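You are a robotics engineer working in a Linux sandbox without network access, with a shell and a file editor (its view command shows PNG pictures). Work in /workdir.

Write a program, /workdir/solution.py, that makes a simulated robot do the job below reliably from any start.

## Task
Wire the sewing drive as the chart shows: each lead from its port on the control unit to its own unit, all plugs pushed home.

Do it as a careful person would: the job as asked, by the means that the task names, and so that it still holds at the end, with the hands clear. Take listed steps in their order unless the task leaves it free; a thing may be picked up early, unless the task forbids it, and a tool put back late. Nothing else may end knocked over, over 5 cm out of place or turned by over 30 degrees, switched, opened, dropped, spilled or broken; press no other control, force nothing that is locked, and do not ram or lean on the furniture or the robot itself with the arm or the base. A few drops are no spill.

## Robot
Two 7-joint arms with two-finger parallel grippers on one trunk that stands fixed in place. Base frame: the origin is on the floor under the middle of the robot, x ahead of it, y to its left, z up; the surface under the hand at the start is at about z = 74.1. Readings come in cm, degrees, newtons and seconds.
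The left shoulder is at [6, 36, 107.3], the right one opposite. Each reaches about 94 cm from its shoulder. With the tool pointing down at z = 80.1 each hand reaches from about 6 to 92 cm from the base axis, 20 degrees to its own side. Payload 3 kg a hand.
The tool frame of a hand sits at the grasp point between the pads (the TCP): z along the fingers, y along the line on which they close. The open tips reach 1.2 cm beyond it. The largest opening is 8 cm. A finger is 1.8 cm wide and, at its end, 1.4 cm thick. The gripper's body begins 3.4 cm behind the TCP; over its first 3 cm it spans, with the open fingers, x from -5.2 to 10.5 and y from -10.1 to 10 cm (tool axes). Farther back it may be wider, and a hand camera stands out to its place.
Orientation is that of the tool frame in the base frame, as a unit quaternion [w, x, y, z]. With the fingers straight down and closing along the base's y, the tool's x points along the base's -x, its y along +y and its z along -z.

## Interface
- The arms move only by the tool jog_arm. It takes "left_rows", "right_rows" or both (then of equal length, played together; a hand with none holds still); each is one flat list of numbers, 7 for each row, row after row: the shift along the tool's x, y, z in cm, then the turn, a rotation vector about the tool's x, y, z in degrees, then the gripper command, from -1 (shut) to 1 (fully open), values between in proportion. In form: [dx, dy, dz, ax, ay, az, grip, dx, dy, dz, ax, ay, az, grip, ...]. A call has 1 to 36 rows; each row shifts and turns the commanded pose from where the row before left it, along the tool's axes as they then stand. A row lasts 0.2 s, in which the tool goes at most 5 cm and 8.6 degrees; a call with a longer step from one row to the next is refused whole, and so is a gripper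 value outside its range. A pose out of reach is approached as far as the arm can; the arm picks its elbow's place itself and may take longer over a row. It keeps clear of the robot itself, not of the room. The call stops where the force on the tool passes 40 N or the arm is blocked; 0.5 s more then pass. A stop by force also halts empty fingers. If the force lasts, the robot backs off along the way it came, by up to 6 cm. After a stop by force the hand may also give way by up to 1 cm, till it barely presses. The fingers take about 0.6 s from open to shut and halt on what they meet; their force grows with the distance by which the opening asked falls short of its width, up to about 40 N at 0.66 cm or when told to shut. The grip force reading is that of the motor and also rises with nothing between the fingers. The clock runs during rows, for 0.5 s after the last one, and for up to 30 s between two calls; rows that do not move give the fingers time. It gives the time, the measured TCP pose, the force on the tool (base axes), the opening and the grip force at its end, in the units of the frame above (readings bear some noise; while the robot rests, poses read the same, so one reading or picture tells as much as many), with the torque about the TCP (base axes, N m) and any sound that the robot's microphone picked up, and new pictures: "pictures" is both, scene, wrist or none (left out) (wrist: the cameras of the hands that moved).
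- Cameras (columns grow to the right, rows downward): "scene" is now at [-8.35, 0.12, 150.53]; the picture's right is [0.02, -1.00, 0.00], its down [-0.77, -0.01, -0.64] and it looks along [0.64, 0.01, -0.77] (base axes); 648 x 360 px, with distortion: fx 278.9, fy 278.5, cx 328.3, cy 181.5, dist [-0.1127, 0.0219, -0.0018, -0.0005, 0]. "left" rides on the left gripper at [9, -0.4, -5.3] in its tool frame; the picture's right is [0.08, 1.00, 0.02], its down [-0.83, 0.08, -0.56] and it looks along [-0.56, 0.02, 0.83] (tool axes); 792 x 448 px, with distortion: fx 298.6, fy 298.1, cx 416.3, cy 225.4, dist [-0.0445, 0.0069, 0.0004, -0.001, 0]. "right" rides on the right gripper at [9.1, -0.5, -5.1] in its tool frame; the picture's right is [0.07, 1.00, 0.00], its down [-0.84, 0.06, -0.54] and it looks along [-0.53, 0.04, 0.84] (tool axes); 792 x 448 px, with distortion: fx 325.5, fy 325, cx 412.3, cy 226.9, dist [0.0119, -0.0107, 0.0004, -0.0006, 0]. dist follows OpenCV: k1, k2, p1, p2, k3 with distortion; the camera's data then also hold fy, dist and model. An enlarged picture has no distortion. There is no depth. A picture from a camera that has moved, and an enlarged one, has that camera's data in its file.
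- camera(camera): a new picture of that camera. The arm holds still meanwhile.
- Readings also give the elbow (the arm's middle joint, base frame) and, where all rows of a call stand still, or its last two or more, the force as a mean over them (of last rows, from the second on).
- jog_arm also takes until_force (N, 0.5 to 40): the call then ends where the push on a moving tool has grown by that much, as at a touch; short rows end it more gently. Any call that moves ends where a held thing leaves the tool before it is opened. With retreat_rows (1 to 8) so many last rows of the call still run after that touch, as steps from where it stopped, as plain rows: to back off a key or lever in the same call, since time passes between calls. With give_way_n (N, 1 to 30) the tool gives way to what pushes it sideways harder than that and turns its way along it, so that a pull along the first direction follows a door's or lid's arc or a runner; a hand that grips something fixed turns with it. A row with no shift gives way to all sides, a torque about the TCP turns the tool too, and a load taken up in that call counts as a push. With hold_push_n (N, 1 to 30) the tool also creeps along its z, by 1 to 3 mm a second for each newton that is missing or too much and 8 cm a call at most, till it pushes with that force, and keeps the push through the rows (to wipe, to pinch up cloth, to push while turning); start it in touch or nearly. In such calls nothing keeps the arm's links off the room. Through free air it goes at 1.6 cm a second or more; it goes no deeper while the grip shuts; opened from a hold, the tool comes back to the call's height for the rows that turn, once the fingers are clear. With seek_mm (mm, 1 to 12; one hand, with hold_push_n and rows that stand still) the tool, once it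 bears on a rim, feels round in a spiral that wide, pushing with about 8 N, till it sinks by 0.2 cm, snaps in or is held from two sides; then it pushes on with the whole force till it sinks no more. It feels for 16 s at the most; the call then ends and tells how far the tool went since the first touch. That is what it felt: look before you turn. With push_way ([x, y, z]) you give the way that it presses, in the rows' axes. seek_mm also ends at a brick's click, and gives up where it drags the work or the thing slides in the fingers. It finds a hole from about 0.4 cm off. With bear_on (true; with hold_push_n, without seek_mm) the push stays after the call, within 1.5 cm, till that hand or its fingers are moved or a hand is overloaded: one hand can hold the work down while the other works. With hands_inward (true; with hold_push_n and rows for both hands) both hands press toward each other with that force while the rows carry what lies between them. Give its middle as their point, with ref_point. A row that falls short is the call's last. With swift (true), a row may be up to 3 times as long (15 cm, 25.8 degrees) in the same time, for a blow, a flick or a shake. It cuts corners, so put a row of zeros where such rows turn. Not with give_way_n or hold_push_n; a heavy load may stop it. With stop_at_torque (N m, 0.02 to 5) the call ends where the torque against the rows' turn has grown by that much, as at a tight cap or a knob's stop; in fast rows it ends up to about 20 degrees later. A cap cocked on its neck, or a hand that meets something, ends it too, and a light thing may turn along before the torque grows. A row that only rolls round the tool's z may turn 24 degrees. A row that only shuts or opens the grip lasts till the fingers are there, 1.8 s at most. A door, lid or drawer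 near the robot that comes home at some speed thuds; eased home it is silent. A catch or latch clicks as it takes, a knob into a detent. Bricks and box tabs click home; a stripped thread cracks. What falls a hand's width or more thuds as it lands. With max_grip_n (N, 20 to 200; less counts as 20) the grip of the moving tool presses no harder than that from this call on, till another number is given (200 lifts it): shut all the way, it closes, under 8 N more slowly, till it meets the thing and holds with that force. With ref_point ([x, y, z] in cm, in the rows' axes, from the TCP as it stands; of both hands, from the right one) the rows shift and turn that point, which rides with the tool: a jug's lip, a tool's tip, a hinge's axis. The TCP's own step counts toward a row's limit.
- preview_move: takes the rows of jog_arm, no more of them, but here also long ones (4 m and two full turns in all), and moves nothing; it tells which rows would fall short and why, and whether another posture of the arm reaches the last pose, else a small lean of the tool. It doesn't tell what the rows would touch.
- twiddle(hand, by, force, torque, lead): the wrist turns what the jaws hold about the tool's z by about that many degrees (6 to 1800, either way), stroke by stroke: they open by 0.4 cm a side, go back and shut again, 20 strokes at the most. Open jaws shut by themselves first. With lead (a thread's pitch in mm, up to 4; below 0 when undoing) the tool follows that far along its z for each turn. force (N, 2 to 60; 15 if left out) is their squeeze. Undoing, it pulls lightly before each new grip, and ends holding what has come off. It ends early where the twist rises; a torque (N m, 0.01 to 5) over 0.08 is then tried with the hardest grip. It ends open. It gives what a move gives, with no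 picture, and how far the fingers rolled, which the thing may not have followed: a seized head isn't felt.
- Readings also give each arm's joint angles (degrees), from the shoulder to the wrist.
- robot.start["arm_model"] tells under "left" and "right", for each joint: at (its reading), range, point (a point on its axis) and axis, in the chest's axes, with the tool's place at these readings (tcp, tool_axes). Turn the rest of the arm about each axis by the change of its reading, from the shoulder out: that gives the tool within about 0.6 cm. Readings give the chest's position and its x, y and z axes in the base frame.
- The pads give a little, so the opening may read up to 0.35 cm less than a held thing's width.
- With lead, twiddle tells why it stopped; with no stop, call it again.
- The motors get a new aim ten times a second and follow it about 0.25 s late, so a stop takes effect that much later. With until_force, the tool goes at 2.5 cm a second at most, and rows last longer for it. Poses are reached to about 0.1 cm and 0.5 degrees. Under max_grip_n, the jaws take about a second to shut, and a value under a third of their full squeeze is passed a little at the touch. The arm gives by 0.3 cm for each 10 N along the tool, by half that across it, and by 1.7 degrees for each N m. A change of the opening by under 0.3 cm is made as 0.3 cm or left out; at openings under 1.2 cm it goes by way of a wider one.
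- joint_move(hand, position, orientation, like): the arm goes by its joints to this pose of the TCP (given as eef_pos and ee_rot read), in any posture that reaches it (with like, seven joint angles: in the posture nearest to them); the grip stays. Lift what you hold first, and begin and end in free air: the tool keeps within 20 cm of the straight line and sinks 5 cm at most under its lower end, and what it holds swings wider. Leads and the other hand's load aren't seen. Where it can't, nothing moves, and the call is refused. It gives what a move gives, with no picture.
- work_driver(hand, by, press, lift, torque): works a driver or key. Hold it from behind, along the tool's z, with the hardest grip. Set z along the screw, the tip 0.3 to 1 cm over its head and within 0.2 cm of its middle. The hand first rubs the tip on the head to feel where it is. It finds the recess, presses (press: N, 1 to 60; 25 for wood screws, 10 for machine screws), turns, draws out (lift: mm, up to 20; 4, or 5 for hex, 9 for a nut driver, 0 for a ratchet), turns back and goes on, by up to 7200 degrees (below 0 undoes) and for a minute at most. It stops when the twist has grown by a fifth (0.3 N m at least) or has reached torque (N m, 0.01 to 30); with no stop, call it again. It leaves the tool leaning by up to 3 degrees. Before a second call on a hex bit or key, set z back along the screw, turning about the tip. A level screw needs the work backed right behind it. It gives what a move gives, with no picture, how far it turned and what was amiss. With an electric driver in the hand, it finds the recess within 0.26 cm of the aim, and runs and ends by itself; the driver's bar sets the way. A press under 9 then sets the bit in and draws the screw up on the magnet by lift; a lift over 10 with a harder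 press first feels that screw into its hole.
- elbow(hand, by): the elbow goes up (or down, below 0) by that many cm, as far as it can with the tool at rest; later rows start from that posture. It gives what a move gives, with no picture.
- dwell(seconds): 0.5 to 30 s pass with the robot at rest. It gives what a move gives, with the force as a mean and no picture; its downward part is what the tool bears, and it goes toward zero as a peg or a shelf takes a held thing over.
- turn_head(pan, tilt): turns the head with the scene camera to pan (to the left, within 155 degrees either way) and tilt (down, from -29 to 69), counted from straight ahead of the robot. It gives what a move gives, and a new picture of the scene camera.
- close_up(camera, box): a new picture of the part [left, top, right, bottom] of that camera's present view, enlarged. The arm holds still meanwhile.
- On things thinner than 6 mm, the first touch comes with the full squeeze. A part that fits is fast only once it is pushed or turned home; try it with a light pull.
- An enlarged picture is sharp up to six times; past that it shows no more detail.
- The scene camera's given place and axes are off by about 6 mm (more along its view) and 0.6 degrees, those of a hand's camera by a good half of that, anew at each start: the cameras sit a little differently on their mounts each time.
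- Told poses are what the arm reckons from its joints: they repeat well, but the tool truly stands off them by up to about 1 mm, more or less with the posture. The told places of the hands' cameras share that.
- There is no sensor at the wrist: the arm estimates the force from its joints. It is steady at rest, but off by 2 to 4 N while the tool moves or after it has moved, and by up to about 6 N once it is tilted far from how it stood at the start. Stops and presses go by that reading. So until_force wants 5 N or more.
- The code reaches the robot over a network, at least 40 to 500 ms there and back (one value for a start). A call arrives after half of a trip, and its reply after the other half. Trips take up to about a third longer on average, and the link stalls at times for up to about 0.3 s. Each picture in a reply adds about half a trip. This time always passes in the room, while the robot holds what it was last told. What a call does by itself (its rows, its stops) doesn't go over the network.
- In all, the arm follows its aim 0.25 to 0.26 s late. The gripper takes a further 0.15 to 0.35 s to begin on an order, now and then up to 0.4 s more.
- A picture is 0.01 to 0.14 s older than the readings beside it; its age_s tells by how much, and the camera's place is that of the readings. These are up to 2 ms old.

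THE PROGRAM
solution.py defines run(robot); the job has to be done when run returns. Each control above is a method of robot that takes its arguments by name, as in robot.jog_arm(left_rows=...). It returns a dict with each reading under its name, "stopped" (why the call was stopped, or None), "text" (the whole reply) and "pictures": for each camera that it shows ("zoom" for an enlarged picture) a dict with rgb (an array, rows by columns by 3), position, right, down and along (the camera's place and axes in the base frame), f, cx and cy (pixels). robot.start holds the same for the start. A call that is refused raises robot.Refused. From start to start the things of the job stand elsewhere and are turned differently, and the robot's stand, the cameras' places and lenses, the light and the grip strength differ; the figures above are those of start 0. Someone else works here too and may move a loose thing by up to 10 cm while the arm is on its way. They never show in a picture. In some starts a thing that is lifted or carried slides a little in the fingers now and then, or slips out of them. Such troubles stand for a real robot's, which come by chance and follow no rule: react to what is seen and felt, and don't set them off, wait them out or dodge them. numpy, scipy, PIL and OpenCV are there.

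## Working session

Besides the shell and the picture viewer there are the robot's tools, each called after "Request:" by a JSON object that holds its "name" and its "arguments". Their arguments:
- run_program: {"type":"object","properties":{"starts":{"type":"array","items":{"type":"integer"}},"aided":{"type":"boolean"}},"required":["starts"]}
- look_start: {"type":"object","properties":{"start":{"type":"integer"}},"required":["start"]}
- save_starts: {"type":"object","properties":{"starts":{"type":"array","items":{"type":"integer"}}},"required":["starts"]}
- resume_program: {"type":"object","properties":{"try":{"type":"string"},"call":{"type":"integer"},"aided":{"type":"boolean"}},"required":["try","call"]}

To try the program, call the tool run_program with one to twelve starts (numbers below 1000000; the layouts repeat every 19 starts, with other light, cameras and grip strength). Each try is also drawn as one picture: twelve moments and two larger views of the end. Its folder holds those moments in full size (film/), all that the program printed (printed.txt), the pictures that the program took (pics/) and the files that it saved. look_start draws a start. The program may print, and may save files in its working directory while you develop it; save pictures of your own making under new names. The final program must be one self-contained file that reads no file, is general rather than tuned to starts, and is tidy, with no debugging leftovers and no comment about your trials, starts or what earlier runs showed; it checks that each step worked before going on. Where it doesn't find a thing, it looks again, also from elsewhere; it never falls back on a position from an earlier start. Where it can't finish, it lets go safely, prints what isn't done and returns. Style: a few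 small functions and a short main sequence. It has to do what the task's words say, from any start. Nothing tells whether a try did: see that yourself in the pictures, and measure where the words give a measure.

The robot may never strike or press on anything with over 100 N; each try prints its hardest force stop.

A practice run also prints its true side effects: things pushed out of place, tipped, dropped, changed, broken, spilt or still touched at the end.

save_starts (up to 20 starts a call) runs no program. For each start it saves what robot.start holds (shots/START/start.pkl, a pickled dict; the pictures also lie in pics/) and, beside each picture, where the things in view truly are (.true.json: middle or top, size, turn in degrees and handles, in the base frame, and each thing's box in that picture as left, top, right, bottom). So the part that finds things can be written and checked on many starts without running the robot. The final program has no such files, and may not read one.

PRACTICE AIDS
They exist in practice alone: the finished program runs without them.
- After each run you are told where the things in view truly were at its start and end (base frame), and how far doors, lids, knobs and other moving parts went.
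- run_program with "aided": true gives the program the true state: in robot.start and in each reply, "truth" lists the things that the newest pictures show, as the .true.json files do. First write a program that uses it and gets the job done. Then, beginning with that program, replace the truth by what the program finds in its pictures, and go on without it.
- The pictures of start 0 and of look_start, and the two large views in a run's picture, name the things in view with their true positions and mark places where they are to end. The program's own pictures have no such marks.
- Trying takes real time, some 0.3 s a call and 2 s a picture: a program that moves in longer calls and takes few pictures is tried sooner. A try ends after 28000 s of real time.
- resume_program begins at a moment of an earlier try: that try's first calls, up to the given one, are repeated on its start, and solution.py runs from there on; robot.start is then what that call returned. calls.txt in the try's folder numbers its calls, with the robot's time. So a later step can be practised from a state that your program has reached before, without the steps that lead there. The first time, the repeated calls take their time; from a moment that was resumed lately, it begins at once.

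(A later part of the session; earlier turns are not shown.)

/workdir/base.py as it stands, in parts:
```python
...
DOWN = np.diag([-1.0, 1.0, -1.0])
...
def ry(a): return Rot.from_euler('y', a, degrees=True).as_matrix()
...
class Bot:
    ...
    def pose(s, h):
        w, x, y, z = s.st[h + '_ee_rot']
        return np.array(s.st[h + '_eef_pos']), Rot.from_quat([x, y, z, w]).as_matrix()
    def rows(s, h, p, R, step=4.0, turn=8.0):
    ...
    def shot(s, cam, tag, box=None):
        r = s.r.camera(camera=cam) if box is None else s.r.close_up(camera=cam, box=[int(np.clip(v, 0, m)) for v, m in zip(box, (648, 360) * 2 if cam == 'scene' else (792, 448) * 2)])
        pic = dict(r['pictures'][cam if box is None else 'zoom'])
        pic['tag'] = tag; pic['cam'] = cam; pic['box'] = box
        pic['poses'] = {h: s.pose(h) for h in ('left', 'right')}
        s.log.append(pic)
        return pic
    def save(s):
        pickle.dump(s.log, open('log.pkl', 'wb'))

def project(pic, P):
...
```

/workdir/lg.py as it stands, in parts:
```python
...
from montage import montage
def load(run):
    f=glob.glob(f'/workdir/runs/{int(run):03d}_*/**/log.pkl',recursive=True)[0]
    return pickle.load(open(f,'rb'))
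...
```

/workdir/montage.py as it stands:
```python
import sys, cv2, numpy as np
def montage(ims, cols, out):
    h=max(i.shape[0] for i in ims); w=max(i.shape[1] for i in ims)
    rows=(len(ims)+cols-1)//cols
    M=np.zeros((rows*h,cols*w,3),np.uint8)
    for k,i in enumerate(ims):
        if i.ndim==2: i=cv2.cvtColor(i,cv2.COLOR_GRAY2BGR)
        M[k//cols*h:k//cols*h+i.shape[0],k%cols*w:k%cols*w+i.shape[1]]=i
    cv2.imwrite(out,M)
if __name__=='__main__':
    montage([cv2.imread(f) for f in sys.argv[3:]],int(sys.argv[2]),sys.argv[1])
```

Request:
{"name": "run_program", "arguments": {"starts": [0], "aided": true}}

```text
start 0: the program ran to its end; ended at 45 s after 32 calls; force stops 0; side effects: none; picture: runs/004_start0/film.png
truly, at the start (base frame, cm): red lead middle [61.5, -37.4, 74.4]; red plug middle [59.1, -26.1, 74.8], turned 21.0 degrees; red plug middle [67.7, -26.3, 74.8], turned -31.0 degrees; green lead middle [52.0, 8.7, 74.4]; green plug middle [52.1, -1.3, 74.8], turned 2.0 degrees; green plug middle [55.4, -2.3, 74.8], turned 7.0 degrees; yellow lead middle [51.7, 30.4, 74.5]; yellow plug middle [48.1, 19.1, 74.8], turned 2.0 degrees; yellow plug middle [52.3, 18.1, 74.8], turned -8.0 degrees; blue lead middle [58.7, 27.2, 74.6]; blue plug middle [59.5, 17.5, 74.8], turned -14.0 degrees; blue plug middle [60.2, 14.5, 74.8], turned -14.0 degrees; white lead middle [45.7, -33.0, 74.4]; white plug middle [45.7, -22.3, 74.8], turned -24.0 degrees; white plug middle [48.8, -20.7, 74.8], turned -6.0 degrees; wiring chart middle [92.4, 19.0, 87.2], turned -78.0 degrees
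truly, at the end (base frame, cm): red lead middle [61.5, -37.4, 74.4]; red plug middle [59.1, -26.1, 74.8], turned 21.0 degrees; red plug middle [67.7, -26.3, 74.8], turned -31.0 degrees; green lead middle [52.0, 8.7, 74.4]; green plug middle [52.1, -1.3, 74.8], turned 2.0 degrees; green plug middle [55.4, -2.3, 74.8], turned 7.0 degrees; yellow lead middle [72.6, 12.2, 79.7]; yellow plug middle [56.4, 16.2, 75.1], turned -99.0 degrees; yellow plug middle [73.0, -1.0, 81.3], turned -60.0 degrees; blue lead middle [70.8, 17.7, 78.3]; blue plug middle [60.8, 13.9, 75.2], turned 125.0 degrees; blue plug middle [61.8, 11.7, 75.1], turned 149.0 degrees; white lead middle [45.7, -33.0, 74.4]; white plug middle [45.7, -22.3, 74.8], turned -24.0 degrees; white plug middle [48.8, -20.7, 74.8], turned -6.0 degrees
-4.0]
left t 8.4 err [0.03 0.02 0.06] [ 0.04 -0.17 -0.1 ] F [-0.2, 0.2, -1.8] [0.3, 29.7, 8.1, 129.5, 69.6, 49.2, 28.5]
STOP stopped in row 1 (left hand): the force on the tool changed by as much as was asked; the commanded pose now lies on the row's line, as far along as the tool got
left t 10.7 err [-0.01 -0.06  0.08] [ 0.12 -0.1  -0.06] F [-3.2, 1.8, 0.2] [0.2, 34.3, 8.4, 127.4, 71.1, 47.6, 25.7]
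   | left joints allow a turn about the tool's z of: [320.0, -90.0] / stopped in row 1 (left hand): the force on the tool changed by as much as was asked; the commanded pose now lies on the row's line, as far along as the tool got
grip 1.7 39.9 [-2.8, 1.6, -0.4]
   | left joints allow a turn about the tool's z of: [320.0, -90.0]
left t 13.2 err [-0.03 -0.    0.01] [-0.12  0.09  0.1 ] F [-1.0, 0.8, -5.6] [0.2, 15.8, 7.7, 134.4, 64.8, 53.7, 38.1]
left t 17.0 err [-0.05  0.02  0.11] [-0.2  -0.03  0.1 ] F [-2.0, 0.6, -3.0] [87.1, 34.0, -61.8, 140.0, -23.4, -14.1, 63.0]
left t 19.1 err [-0.05  0.04 -0.07] [-0.05  0.11  0.16] F [0.0, 0.7, -2.9] [54.3, 49.3, -30.4, 95.5, -18.9, 6.0, 57.6]
left t 20.0 err [ 0.03 -0.05  0.05] [ 0.19  0.22 -0.17] F [-0.3, 0.6, -1.2] [54.6, 54.9, -31.2, 93.1, -18.1, 3.7, 59.4]
time: 37.9
left_eef_pos: [74.16, -0.95, 82.83]
left_ee_rot: [0.353, 0.009, 0.936, 0.0]
left_wrist_force: [-2.9, 4.0, 6.3]
left_mean force: [-1.86, 0.77, 4.87]
left_torque: [-0.22, -0.18, 0.05]
left_grip_width: 1.7
left_finger_force: 39.6
left_joint angles: [54.5, 55.6, -31.7, 93.5, -17.3, 2.5, 58.9]
left_elbow: [27.0, 14.09, 119.42]
right_eef_pos: [65.96, -22.03, 90.01]
right_ee_rot: [0.409, -0.495, 0.71, 0.287]
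right_wrist_force: [-1.9, -1.4, -0.1]
right_mean force: [-1.67, -1.54, 0.12]
right_torque: [0.1, -0.2, -0.12]
right_grip_width: 8.0
right_finger_force: 0.0
right_joint angles: [0.2, 24.5, 2.5, 120.3, 88.2, 52.3, -138.0]
right_elbow: [26.59, -35.59, 132.6]
left joints allow a turn about the tool's z of: [300.0, -120.0]
the left tool went since the first touch: [0.13, 0.74, 0.0]
chest position: [-0.04, 0.02, 107.31]
chest axes: [[1.0, 0.0, 0.0003], [0.0, 1.0, -0.0001], [-0.0003, 0.0001, 1.0]]
head pan, tilt: [0.9, 50.3]
grip 2.59 0.8 [-0.8, 1.0, -2.6]
   | left joints allow a turn about the tool's z of: [300.0, -120.0]
left t 41.4 err [-0.01  0.01 -0.48] [ 0.08 -0.4  -0.13] F [-0.4, 2.9, -2.0] [59.0, 49.3, -33.9, 101.7, -18.0, 1.9, 59.4]
left t 44.1 err [ 0.06  0.09 -0.25] [-0.53  0.48 -0.15] F [0.2, 0.7, -2.1] [136.9, 19.9, -141.9, 162.7, -57.9, -17.3, 59.0]
```

```bash
cd /workdir; python3 lg.py 4 2 pre grip held turned side side2 front front2 side3 end
```

```text
['pre', 'grip', 'held_full', 'held', 'turned', 'side_full', 'side', 'side2_full', 'side2', 'front_full', 'front', 'side3_full', 'side3', 'front2_full', 'front2', 'end', 'side4_full', 'side4']
```

View /workdir/v/a.png

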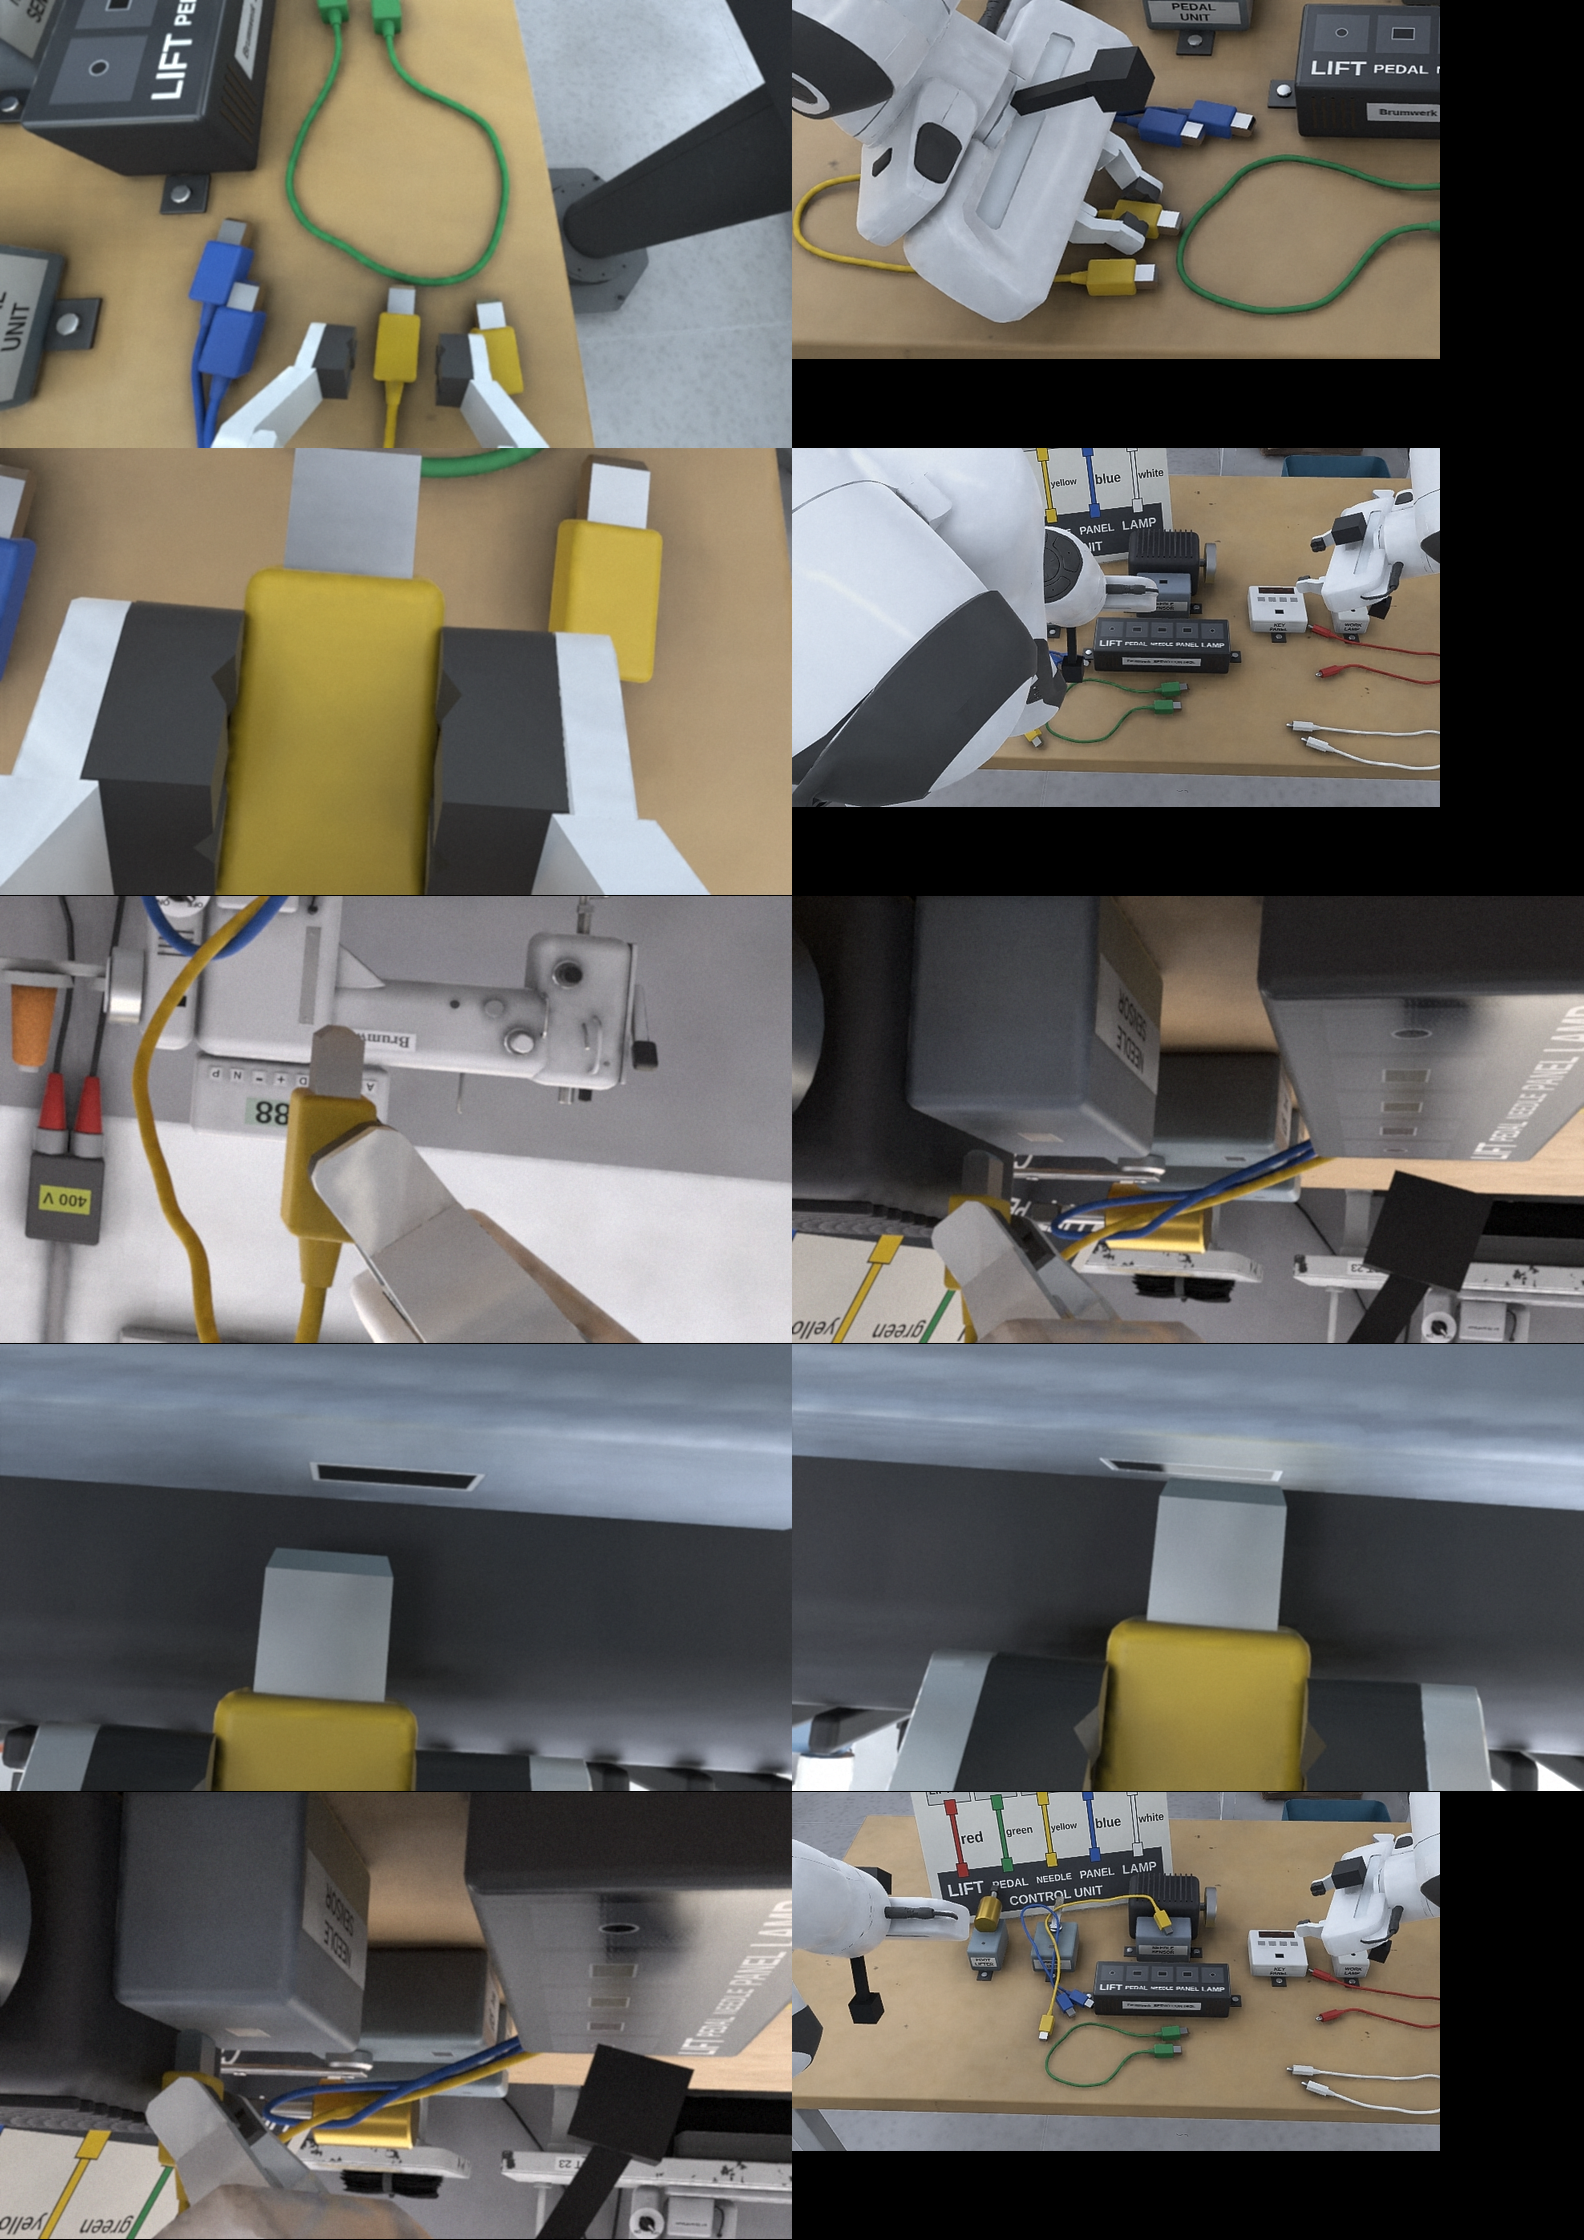

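```bash
cd /workdir; cat >> base.py <<'E'
def both(b, L, Rr):
    pl, Rl = L; pr, R2 = Rr
    a = b.rows('left', pl, Rl); c = b.rows('right', pr, R2)
    n = max(len(a), len(c))
    a += [[0] * 6 + [b.grip['left']]] * (n - len(a)); c += [[0] * 6 + [b.grip['right']]] * (n - len(c))
    b.st = b.r.jog_arm(left_rows=[float(v) for r in a for v in r], right_rows=[float(v) for r in c for v in r])
E
cat > e1.py <<'E'
def run(robot):
    b = Bot(robot)
    T = ry(20) @ DOWN
    both(b, ([58, 45, 100], T), ([58, -45, 100], T))
    b.shot('scene', 's')
    b.shot('scene', 'sz', [170, 40, 490, 220])
    for h in ('left', 'right'):
        p = b.shot(h, h + '_f8')
        t, R = b.pose(h)
        for s in (-1, 1):
            u, v = project(p, t + R @ [0, 4.6 * s, 0.3])[0]
            b.shot(h, h + f'_f8z{s}', [u - 80, v - 45, u + 80, v + 45])
    b.grip = {'left': -0.3, 'right': -0.3}
    both(b, ([58, 45, 99], T), ([58, -45, 99], T))
    b.st = robot.dwell(seconds=0.6)
    for h in ('left', 'right'):
        p = b.shot(h, h + '_f3')
        t, R = b.pose(h)
        u, v = project(p, t + R @ [0, 0, 0.3])[0]
        b.shot(h, h + f'_f3z', [u - 100, v - 56, u + 100, v + 56])['w'] = b.st[h + '_grip_width']
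    b.grip = {'left': 1, 'right': 1}
    both(b, ([62, 22, 101], T), ([62, -22, 101], T))
    for h in ('left', 'right'):
        b.shot(h, h + '_a')
        b.shot(h, h + '_az', [150, 20, 690, 325])
    both(b, ([58, 2, 96], T), ([58, -32, 96], T))
    for h in ('left', 'right'):
        b.shot(h, h + '_b')
        b.shot(h, h + '_bz', [150, 20, 690, 325])
    b.log[0]['truth'] = robot.start.get('truth')
    b.save()
E
cat base.py e1.py > solution.py
```

```text
(no output)
```

Request:
{"name": "run_program", "arguments": {"starts": [0,1,6,7,11,12,13,17], "aided": true}}

```text
start 0: the program ran to its end; ended at 12 s after 25 calls; force stops 0; side effects: none; picture: runs/005_start0/film.png
truly, at the start (base frame, cm): red lead middle [61.5, -37.4, 74.4]; red plug middle [59.1, -26.1, 74.8], turned 21.0 degrees; red plug middle [67.7, -26.3, 74.8], turned -31.0 degrees; green lead middle [52.0, 8.7, 74.4]; green plug middle [52.1, -1.3, 74.8], turned 2.0 degrees; green plug middle [55.4, -2.3, 74.8], turned 7.0 degrees; yellow lead middle [51.7, 30.4, 74.5]; yellow plug middle [48.1, 19.1, 74.8], turned 2.0 degrees; yellow plug middle [52.3, 18.1, 74.8], turned -8.0 degrees; blue lead middle [58.7, 27.2, 74.6]; blue plug middle [59.5, 17.5, 74.8], turned -14.0 degrees; blue plug middle [60.2, 14.5, 74.8], turned -14.0 degrees; white lead middle [45.7, -33.0, 74.4]; white plug middle [45.7, -22.3, 74.8], turned -24.0 degrees; white plug middle [48.8, -20.7, 74.8], turned -6.0 degrees; wiring chart middle [92.4, 19.0, 87.2], turned -78.0 degrees
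truly, at the end (base frame, cm): red lead middle [61.5, -37.4, 74.4]; red plug middle [59.1, -26.1, 74.8], turned 21.0 degrees; red plug middle [67.7, -26.3, 74.8], turned -31.0 degrees; green lead middle [52.0, 8.7, 74.4]; green plug middle [52.1, -1.3, 74.8], turned 2.0 degrees; green plug middle [55.4, -2.3, 74.8], turned 7.0 degrees; yellow lead middle [51.7, 30.4, 74.5]; yellow plug middle [48.1, 19.1, 74.8], turned 2.0 degrees; yellow plug middle [52.3, 18.1, 74.8], turned -8.0 degrees; blue lead middle [58.7, 27.2, 74.6]; blue plug middle [59.5, 17.5, 74.8], turned -14.0 degrees; blue plug middle [60.2, 14.5, 74.8], turned -14.0 degrees; white lead middle [45.7, -33.0, 74.4]; white plug middle [45.7, -22.3, 74.8], turned -24.0 degrees; white plug middle [48.8, -20.7, 74.8], turned -6.0 degrees; wiring chart middle [92.4, 19.0, 87.2], turned -78.0 degrees

start 1: the program ran to its end; ended at 18 s after 25 calls; force stops 0; side effects: none; picture: runs/005_start1/film.png
truly, at the start (base frame, cm): red lead middle [71.3, -41.0, 74.7]; red plug middle [63.3, -34.2, 75.0], turned 49.0 degrees; red plug middle [66.1, -29.2, 75.0], turned 26.0 degrees; green lead middle [54.3, 4.3, 74.7]; green plug middle [54.5, -8.1, 75.0], turned -4.0 degrees; green plug middle [59.3, -5.8, 75.0], turned 10.0 degrees; yellow lead middle [58.0, 27.4, 74.7]; yellow plug middle [56.1, 15.4, 75.0], turned 6.0 degrees; yellow plug middle [64.7, 16.3, 75.0], turned 20.0 degrees; blue lead middle [81.9, 12.7, 78.0]; blue plug middle [73.8, 3.7, 75.0], turned -10.0 degrees; blue plug middle [84.4, 3.3, 75.0], turned 15.0 degrees; white lead middle [51.5, -39.4, 74.7]; white plug middle [50.0, -26.8, 75.0], turned 0.0 degrees; white plug middle [55.7, -28.9, 75.0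], turned -9.0 degrees
truly, at the end (base frame, cm): red lead middle [71.3, -41.0, 74.7]; red plug middle [63.3, -34.2, 75.0], turned 49.0 degrees; red plug middle [66.1, -29.2, 75.0], turned 26.0 degrees; green lead middle [54.3, 4.3, 74.7]; green plug middle [54.5, -8.1, 75.0], turned -4.0 degrees; green plug middle [59.3, -5.8, 75.0], turned 10.0 degrees; yellow lead middle [58.0, 27.4, 74.7]; yellow plug middle [56.1, 15.4, 75.0], turned 6.0 degrees; yellow plug middle [64.7, 16.3, 75.0], turned 20.0 degrees; blue lead middle [81.9, 12.7, 78.0]; blue plug middle [73.8, 3.7, 75.0], turned -10.0 degrees; blue plug middle [84.4, 3.3, 75.0], turned 15.0 degrees; white lead middle [51.5, -39.4, 74.7]; white plug middle [50.0, -26.8, 75.0], turned 0.0 degrees; white plug middle [55.7, -28.9, 75.0], turned -9.0 degrees

start 6: the program ran to its end; ended at 17 s after 25 calls; force stops 0; side effects: none; picture: runs/005_start6/film.png
truly, at the start (base frame, cm): red lead middle [50.2, -51.0, 74.0]; red plug middle [46.9, -38.6, 74.4], turned 1.0 degrees; red plug middle [51.7, -40.0, 74.4], turned 25.0 degrees; green lead middle [37.2, -9.6, 74.0]; green plug middle [37.1, -19.7, 74.4], turned 32.0 degrees; green plug middle [41.4, -22.6, 74.4], turned 25.0 degrees; yellow lead middle [36.9, 21.9, 74.0]; yellow plug middle [35.5, 10.0, 74.4], turned -2.0 degrees; yellow plug middle [41.0, 10.0, 74.4], turned 17.0 degrees; blue lead middle [44.1, 18.5, 74.2]; blue plug middle [49.5, 4.5, 74.4], turned 12.0 degrees; blue plug middle [52.4, 14.6, 74.4], turned 19.0 degrees; white lead middle [44.1, -41.0, 74.0]; white plug middle [37.7, -32.9, 74.4], turned 63.0 degrees; white plug middle [45.6, -30.8, 74.4], turned 69.0 degrees
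truly, at the end (base frame, cm): red lead middle [50.2, -51.0, 74.0]; red plug middle [46.9, -38.6, 74.4], turned 1.0 degrees; red plug middle [51.7, -40.0, 74.4], turned 25.0 degrees; green lead middle [37.2, -9.6, 74.0]; green plug middle [37.1, -19.7, 74.4], turned 32.0 degrees; green plug middle [41.4, -22.6, 74.4], turned 25.0 degrees; yellow lead middle [36.9, 21.9, 74.0]; yellow plug middle [35.5, 10.0, 74.4], turned -2.0 degrees; yellow plug middle [41.0, 10.0, 74.4], turned 17.0 degrees; blue lead middle [44.1, 18.5, 74.2]; blue plug middle [49.5, 4.5, 74.4], turned 12.0 degrees; blue plug middle [52.4, 14.6, 74.4], turned 19.0 degrees; white lead middle [44.1, -41.0, 74.0]; white plug middle [37.7, -32.9, 74.4], turned 63.0 degrees; white plug middle [45.6, -30.8, 74.4], turned 69.0 degrees; wiring chart middle [81.6, 10.1, 86.1], turned -78.0 degrees

start 7: the program ran to its end; ended at 19 s after 25 calls; force stops 0; side effects: none; picture: runs/005_start7/film.png
truly, at the start (base frame, cm): red lead middle [43.0, -40.7, 75.3]; red plug middle [49.7, -30.2, 75.6], turned -56.0 degrees; red plug middle [51.5, -34.4, 75.6], turned -35.0 degrees; green lead middle [42.5, -4.2, 75.2]; green plug middle [44.5, -5.7, 75.6], turned 12.0 degrees; green plug middle [48.3, -15.2, 75.6], turned -6.0 degrees; yellow lead middle [44.3, 22.5, 75.3]; yellow plug middle [39.9, 10.1, 75.6], turned -12.0 degrees; yellow plug middle [44.8, 11.9, 75.6], turned -19.0 degrees; blue lead middle [48.2, 18.1, 75.2]; blue plug middle [42.4, 7.9, 75.6], turned -3.0 degrees; blue plug middle [51.7, 5.2, 75.6], turned 10.0 degrees; white lead middle [43.1, -32.1, 75.2]; white plug middle [42.0, -20.6, 75.6], turned -12.0 degrees; white plug middle [43.9,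 -20.6, 75.6], turned 12.0 degrees; wiring chart middle [84.6, 19.8, 87.4], turned -96.0 degrees
truly, at the end (base frame, cm): red lead middle [43.0, -40.7, 75.3]; red plug middle [49.7, -30.2, 75.6], turned -56.0 degrees; red plug middle [51.5, -34.4, 75.6], turned -35.0 degrees; green lead middle [42.5, -4.2, 75.2]; green plug middle [44.5, -5.7, 75.6], turned 12.0 degrees; green plug middle [48.3, -15.2, 75.6], turned -6.0 degrees; yellow lead middle [44.3, 22.5, 75.3]; yellow plug middle [39.9, 10.1, 75.6], turned -12.0 degrees; yellow plug middle [44.8, 11.9, 75.6], turned -19.0 degrees; blue lead middle [48.2, 18.1, 75.2]; blue plug middle [42.4, 7.9, 75.6], turned -3.0 degrees; blue plug middle [51.7, 5.2, 75.6], turned 10.0 degrees; white lead middle [43.1, -32.1, 75.2]; white plug middle [42.0, -20.6, 75.6], turned -12.0 degrees; white plug middle [43.9, -20.6, 75.6], turned 12.0 degrees; wiring chart middle [84.6, 19.8, 87.4], turned -96.0 degrees

start 11: the program ran to its end; ended at 14 s after 25 calls; force stops 0; side effects: none; picture: runs/005_start11/film.png
truly, at the start (base frame, cm): red lead middle [66.2, -50.1, 74.1]; red plug middle [61.3, -38.9, 74.5], turned 44.0 degrees; red plug middle [65.6, -38.7, 74.6], turned 22.0 degrees; green lead middle [53.2, -5.9, 74.0]; green plug middle [50.7, -16.1, 74.5], turned 46.0 degrees; green plug middle [58.5, -18.5, 74.5], turned 4.0 degrees; yellow lead middle [62.0, 18.4, 74.7]; yellow plug middle [52.0, 11.3, 74.5], turned -61.0 degrees; yellow plug middle [58.9, 8.3, 74.8], turned -13.0 degrees; blue lead middle [65.9, 18.8, 74.2]; blue plug middle [61.9, 5.6, 74.5], turned -5.0 degrees; blue plug middle [71.1, 7.9, 74.5], turned 3.0 degrees; white lead middle [54.3, -40.9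, 74.0]; white plug middle [51.5, -28.7, 74.5], turned -8.0 degrees; white plug middle [60.0, -29.3, 74.5], turned -8.0 degrees; wiring chart middle [102.2, 11.9, 87.4], turned -87.0 degrees
truly, at the end (base frame, cm): red lead middle [66.2, -50.1, 74.1]; red plug middle [61.3, -38.9, 74.5], turned 44.0 degrees; red plug middle [65.6, -38.7, 74.6], turned 22.0 degrees; green lead middle [53.2, -5.9, 74.0]; green plug middle [50.7, -16.1, 74.5], turned 46.0 degrees; green plug middle [58.5, -18.5, 74.5], turned 4.0 degrees; yellow lead middle [62.0, 18.4, 74.7]; yellow plug middle [52.0, 11.3, 74.5], turned -61.0 degrees; yellow plug middle [58.9, 8.3, 74.8], turned -13.0 degrees; blue lead middle [65.9, 18.8, 74.2]; blue plug middle [61.9, 5.6, 74.5], turned -5.0 degrees; blue plug middle [71.1, 7.9, 74.5], turned 3.0 degrees; white lead middle [54.3, -40.9, 74.0]; white plug middle [51.5, -28.7, 74.5], turned -8.0 degrees; white plug middle [60.0, -29.3, 74.5], turned -8.0 degrees

start 12: the program ran to its end; ended at 18 s after 25 calls; force stops 0; side effects: none; picture: runs/005_start12/film.png
truly, at the start (base frame, cm): red lead middle [59.3, -37.9, 74.3]; red plug middle [55.3, -26.4, 74.8], turned 8.0 degrees; red plug middle [62.4, -25.7, 74.8], turned -10.0 degrees; green lead middle [52.2, 8.1, 74.3]; green plug middle [49.2, 1.5, 74.8], turned -33.0 degrees; green plug middle [53.2, -1.2, 74.8], turned -33.0 degrees; yellow lead middle [50.5, 31.0, 74.3]; yellow plug middle [49.8, 19.2, 74.8], turned 14.0 degrees; yellow plug middle [55.4, 19.0, 74.8], turned 15.0 degrees; blue lead middle [69.3, 33.0, 74.3]; blue plug middle [62.9, 22.8, 74.8], turned -29.0 degrees; blue plug middle [64.6, 21.6, 74.8], turned -24.0 degrees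; white lead middle [55.5, -25.1, 74.4]; white plug middle [52.4, -16.6, 74.8], turned 52.0 degrees; white plug middle [49.7, -13.6, 74.8], turned 6.0 degrees
truly, at the end (base frame, cm): red lead middle [59.3, -37.9, 74.3]; red plug middle [55.3, -26.4, 74.8], turned 8.0 degrees; red plug middle [62.4, -25.7, 74.8], turned -10.0 degrees; green lead middle [52.2, 8.1, 74.3]; green plug middle [49.2, 1.5, 74.8], turned -33.0 degrees; green plug middle [53.2, -1.2, 74.8], turned -33.0 degrees; yellow lead middle [50.5, 31.0, 74.3]; yellow plug middle [49.8, 19.2, 74.8], turned 14.0 degrees; yellow plug middle [55.4, 19.0, 74.8], turned 15.0 degrees; blue lead middle [69.3, 33.0, 74.3]; blue plug middle [62.9, 22.8, 74.8], turned -29.0 degrees; blue plug middle [64.6, 21.6, 74.8], turned -24.0 degrees; white lead middle [55.5, -25.1, 74.4]; white plug middle [52.4, -16.6, 74.8], turned 52.0 degrees; white plug middle [49.7, -13.6, 74.8], turned 6.0 degrees

start 13: the program ran to its end; ended at 10 s after 25 calls; force stops 0; side effects: none; picture: runs/005_start13/film.png
truly, at the start (base frame, cm): red lead middle [48.2, -31.2, 74.8]; red plug middle [52.2, -25.0, 75.2], turned -55.0 degrees; red plug middle [52.4, -17.7, 75.2], turned -15.0 degrees; green lead middle [40.9, -2.0, 74.8]; green plug middle [38.8, -13.7, 75.2], turned -1.0 degrees; green plug middle [43.1, -14.2, 75.2], turned 2.0 degrees; yellow lead middle [48.9, 34.8, 74.9]; yellow plug middle [40.6, 24.8, 75.2], turned -10.0 degrees; yellow plug middle [54.6, 22.0, 75.2], turned 4.0 degrees; blue lead middle [48.9, 26.8, 74.8]; blue plug middle [43.8, 15.8, 75.2], turned -14.0 degrees; blue plug middle [48.4, 14.7, 75.2], turned -14.0 degrees; white lead middle [46.4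, -32.7, 74.9]; white plug middle [38.1, -25.9, 75.1], turned 19.0 degrees; white plug middle [45.4, -18.7, 75.2], turned 7.0 degrees
truly, at the end (base frame, cm): red lead middle [48.2, -31.2, 74.8]; red plug middle [52.2, -25.0, 75.2], turned -55.0 degrees; red plug middle [52.4, -17.7, 75.2], turned -15.0 degrees; green lead middle [40.9, -2.0, 74.8]; green plug middle [38.8, -13.7, 75.2], turned -1.0 degrees; green plug middle [43.1, -14.2, 75.2], turned 2.0 degrees; yellow lead middle [48.9, 34.8, 74.9]; yellow plug middle [40.6, 24.8, 75.2], turned -10.0 degrees; yellow plug middle [54.6, 22.0, 75.2], turned 4.0 degrees; blue lead middle [48.9, 26.8, 74.8]; blue plug middle [43.8, 15.8, 75.2], turned -14.0 degrees; blue plug middle [48.4, 14.7, 75.2], turned -14.0 degrees; white lead middle [46.4, -32.7, 74.9]; white plug middle [38.1, -25.9, 75.1], turned 19.0 degrees; white plug middle [45.4, -18.7, 75.2], turned 7.0 degrees; wiring chart middle [87.5, 25.9, 87.8], turned -89.0 degrees

start 17: the program ran to its end; ended at 10 s after 25 calls; force stops 0; side effects: none; picture: runs/005_start17/film.png
truly, at the start (base frame, cm): red lead middle [49.7, -29.1, 74.8]; red plug middle [43.3, -19.9, 75.3], turned 22.0 degrees; red plug middle [48.5, -16.2, 75.3], turned -4.0 degrees; green lead middle [41.3, -1.0, 74.8]; green plug middle [36.5, -12.6, 75.3], turned -23.0 degrees; green plug middle [40.7, -12.8, 75.3], turned 0.0 degrees; yellow lead middle [35.2, 31.5, 74.8]; yellow plug middle [33.9, 16.7, 75.3], turned 7.0 degrees; yellow plug middle [42.4, 23.7, 75.3], turned 4.0 degrees; blue lead middle [42.1, 33.2, 75.1]; blue plug middle [44.2, 21.1, 75.3], turned -10.0 degrees; blue plug middle [51.8, 25.2, 75.3], turned 41.0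 degrees; white lead middle [30.8, -31.5, 74.1]; white plug middle [34.6, -21.8, 75.2], turned -53.0 degrees; white plug middle [38.5, -21.1, 75.2], turned -33.0 degrees; wiring chart middle [82.0, 36.0, 86.8], turned -84.0 degrees
truly, at the end (base frame, cm): red lead middle [49.7, -29.1, 74.8]; red plug middle [43.3, -19.9, 75.3], turned 22.0 degrees; red plug middle [48.5, -16.2, 75.3], turned -4.0 degrees; green lead middle [41.3, -1.0, 74.8]; green plug middle [36.5, -12.6, 75.3], turned -23.0 degrees; green plug middle [40.7, -12.8, 75.3], turned 0.0 degrees; yellow lead middle [35.2, 31.5, 74.8]; yellow plug middle [33.9, 16.7, 75.3], turned 7.0 degrees; yellow plug middle [42.4, 23.7, 75.3], turned 4.0 degrees; blue lead middle [42.1, 33.2, 75.1]; blue plug middle [44.2, 21.1, 75.3], turned -10.0 degrees; blue plug middle [51.8, 25.2, 75.3], turned 41.0 degrees; white lead middle [30.8, -31.5, 74.1]; white plug middle [34.6, -21.8, 75.2], turned -53.0 degrees; white plug middle [38.5, -21.1, 75.2], turned -33.0 degrees; wiring chart middle [82.0, 36.0, 86.8], turned -84.0 degrees
```

```bash
cd /workdir; python3 - <<'E'
s=open('lg.py').read()
s=s.replace("""def load(run):
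    f=glob.glob(f'/workdir/runs/{int(run):03d}_*/**/log.pkl',recursive=True)[0]""","""def load(run,st='*'):
    f=glob.glob(f'/workdir/runs/{int(run):03d}_start{st}/**/log.pkl',recursive=True)[0]""")
open('lg.py','w').write(s)
from lg import *
ims=[]
for st,t in [(1,'left_az'),(17,'left_az'),(13,'right_az'),(11,'left_az'),(12,'right_az'),(7,'right_bz')]:
    D={p['tag']:p for p in load(5,st)}
    ims.append(D[t]['rgb'][::-1,::-1,::-1])
montage(ims,2,'v/a.png')
ims=[]
for st,h in [(0,'left'),(17,'right')]:
    D={p['tag']:p for p in load(5,st)}
    for t in ('_f8z-1','_f8z1','_f3z'): ims.append(cv2.resize(D[h+t]['rgb'][:,:,::-1],None,fx=.7,fy=.7,interpolation=cv2.INTER_AREA))
montage(ims,3,'v/b.png')
E
```

```text
(no output)
```

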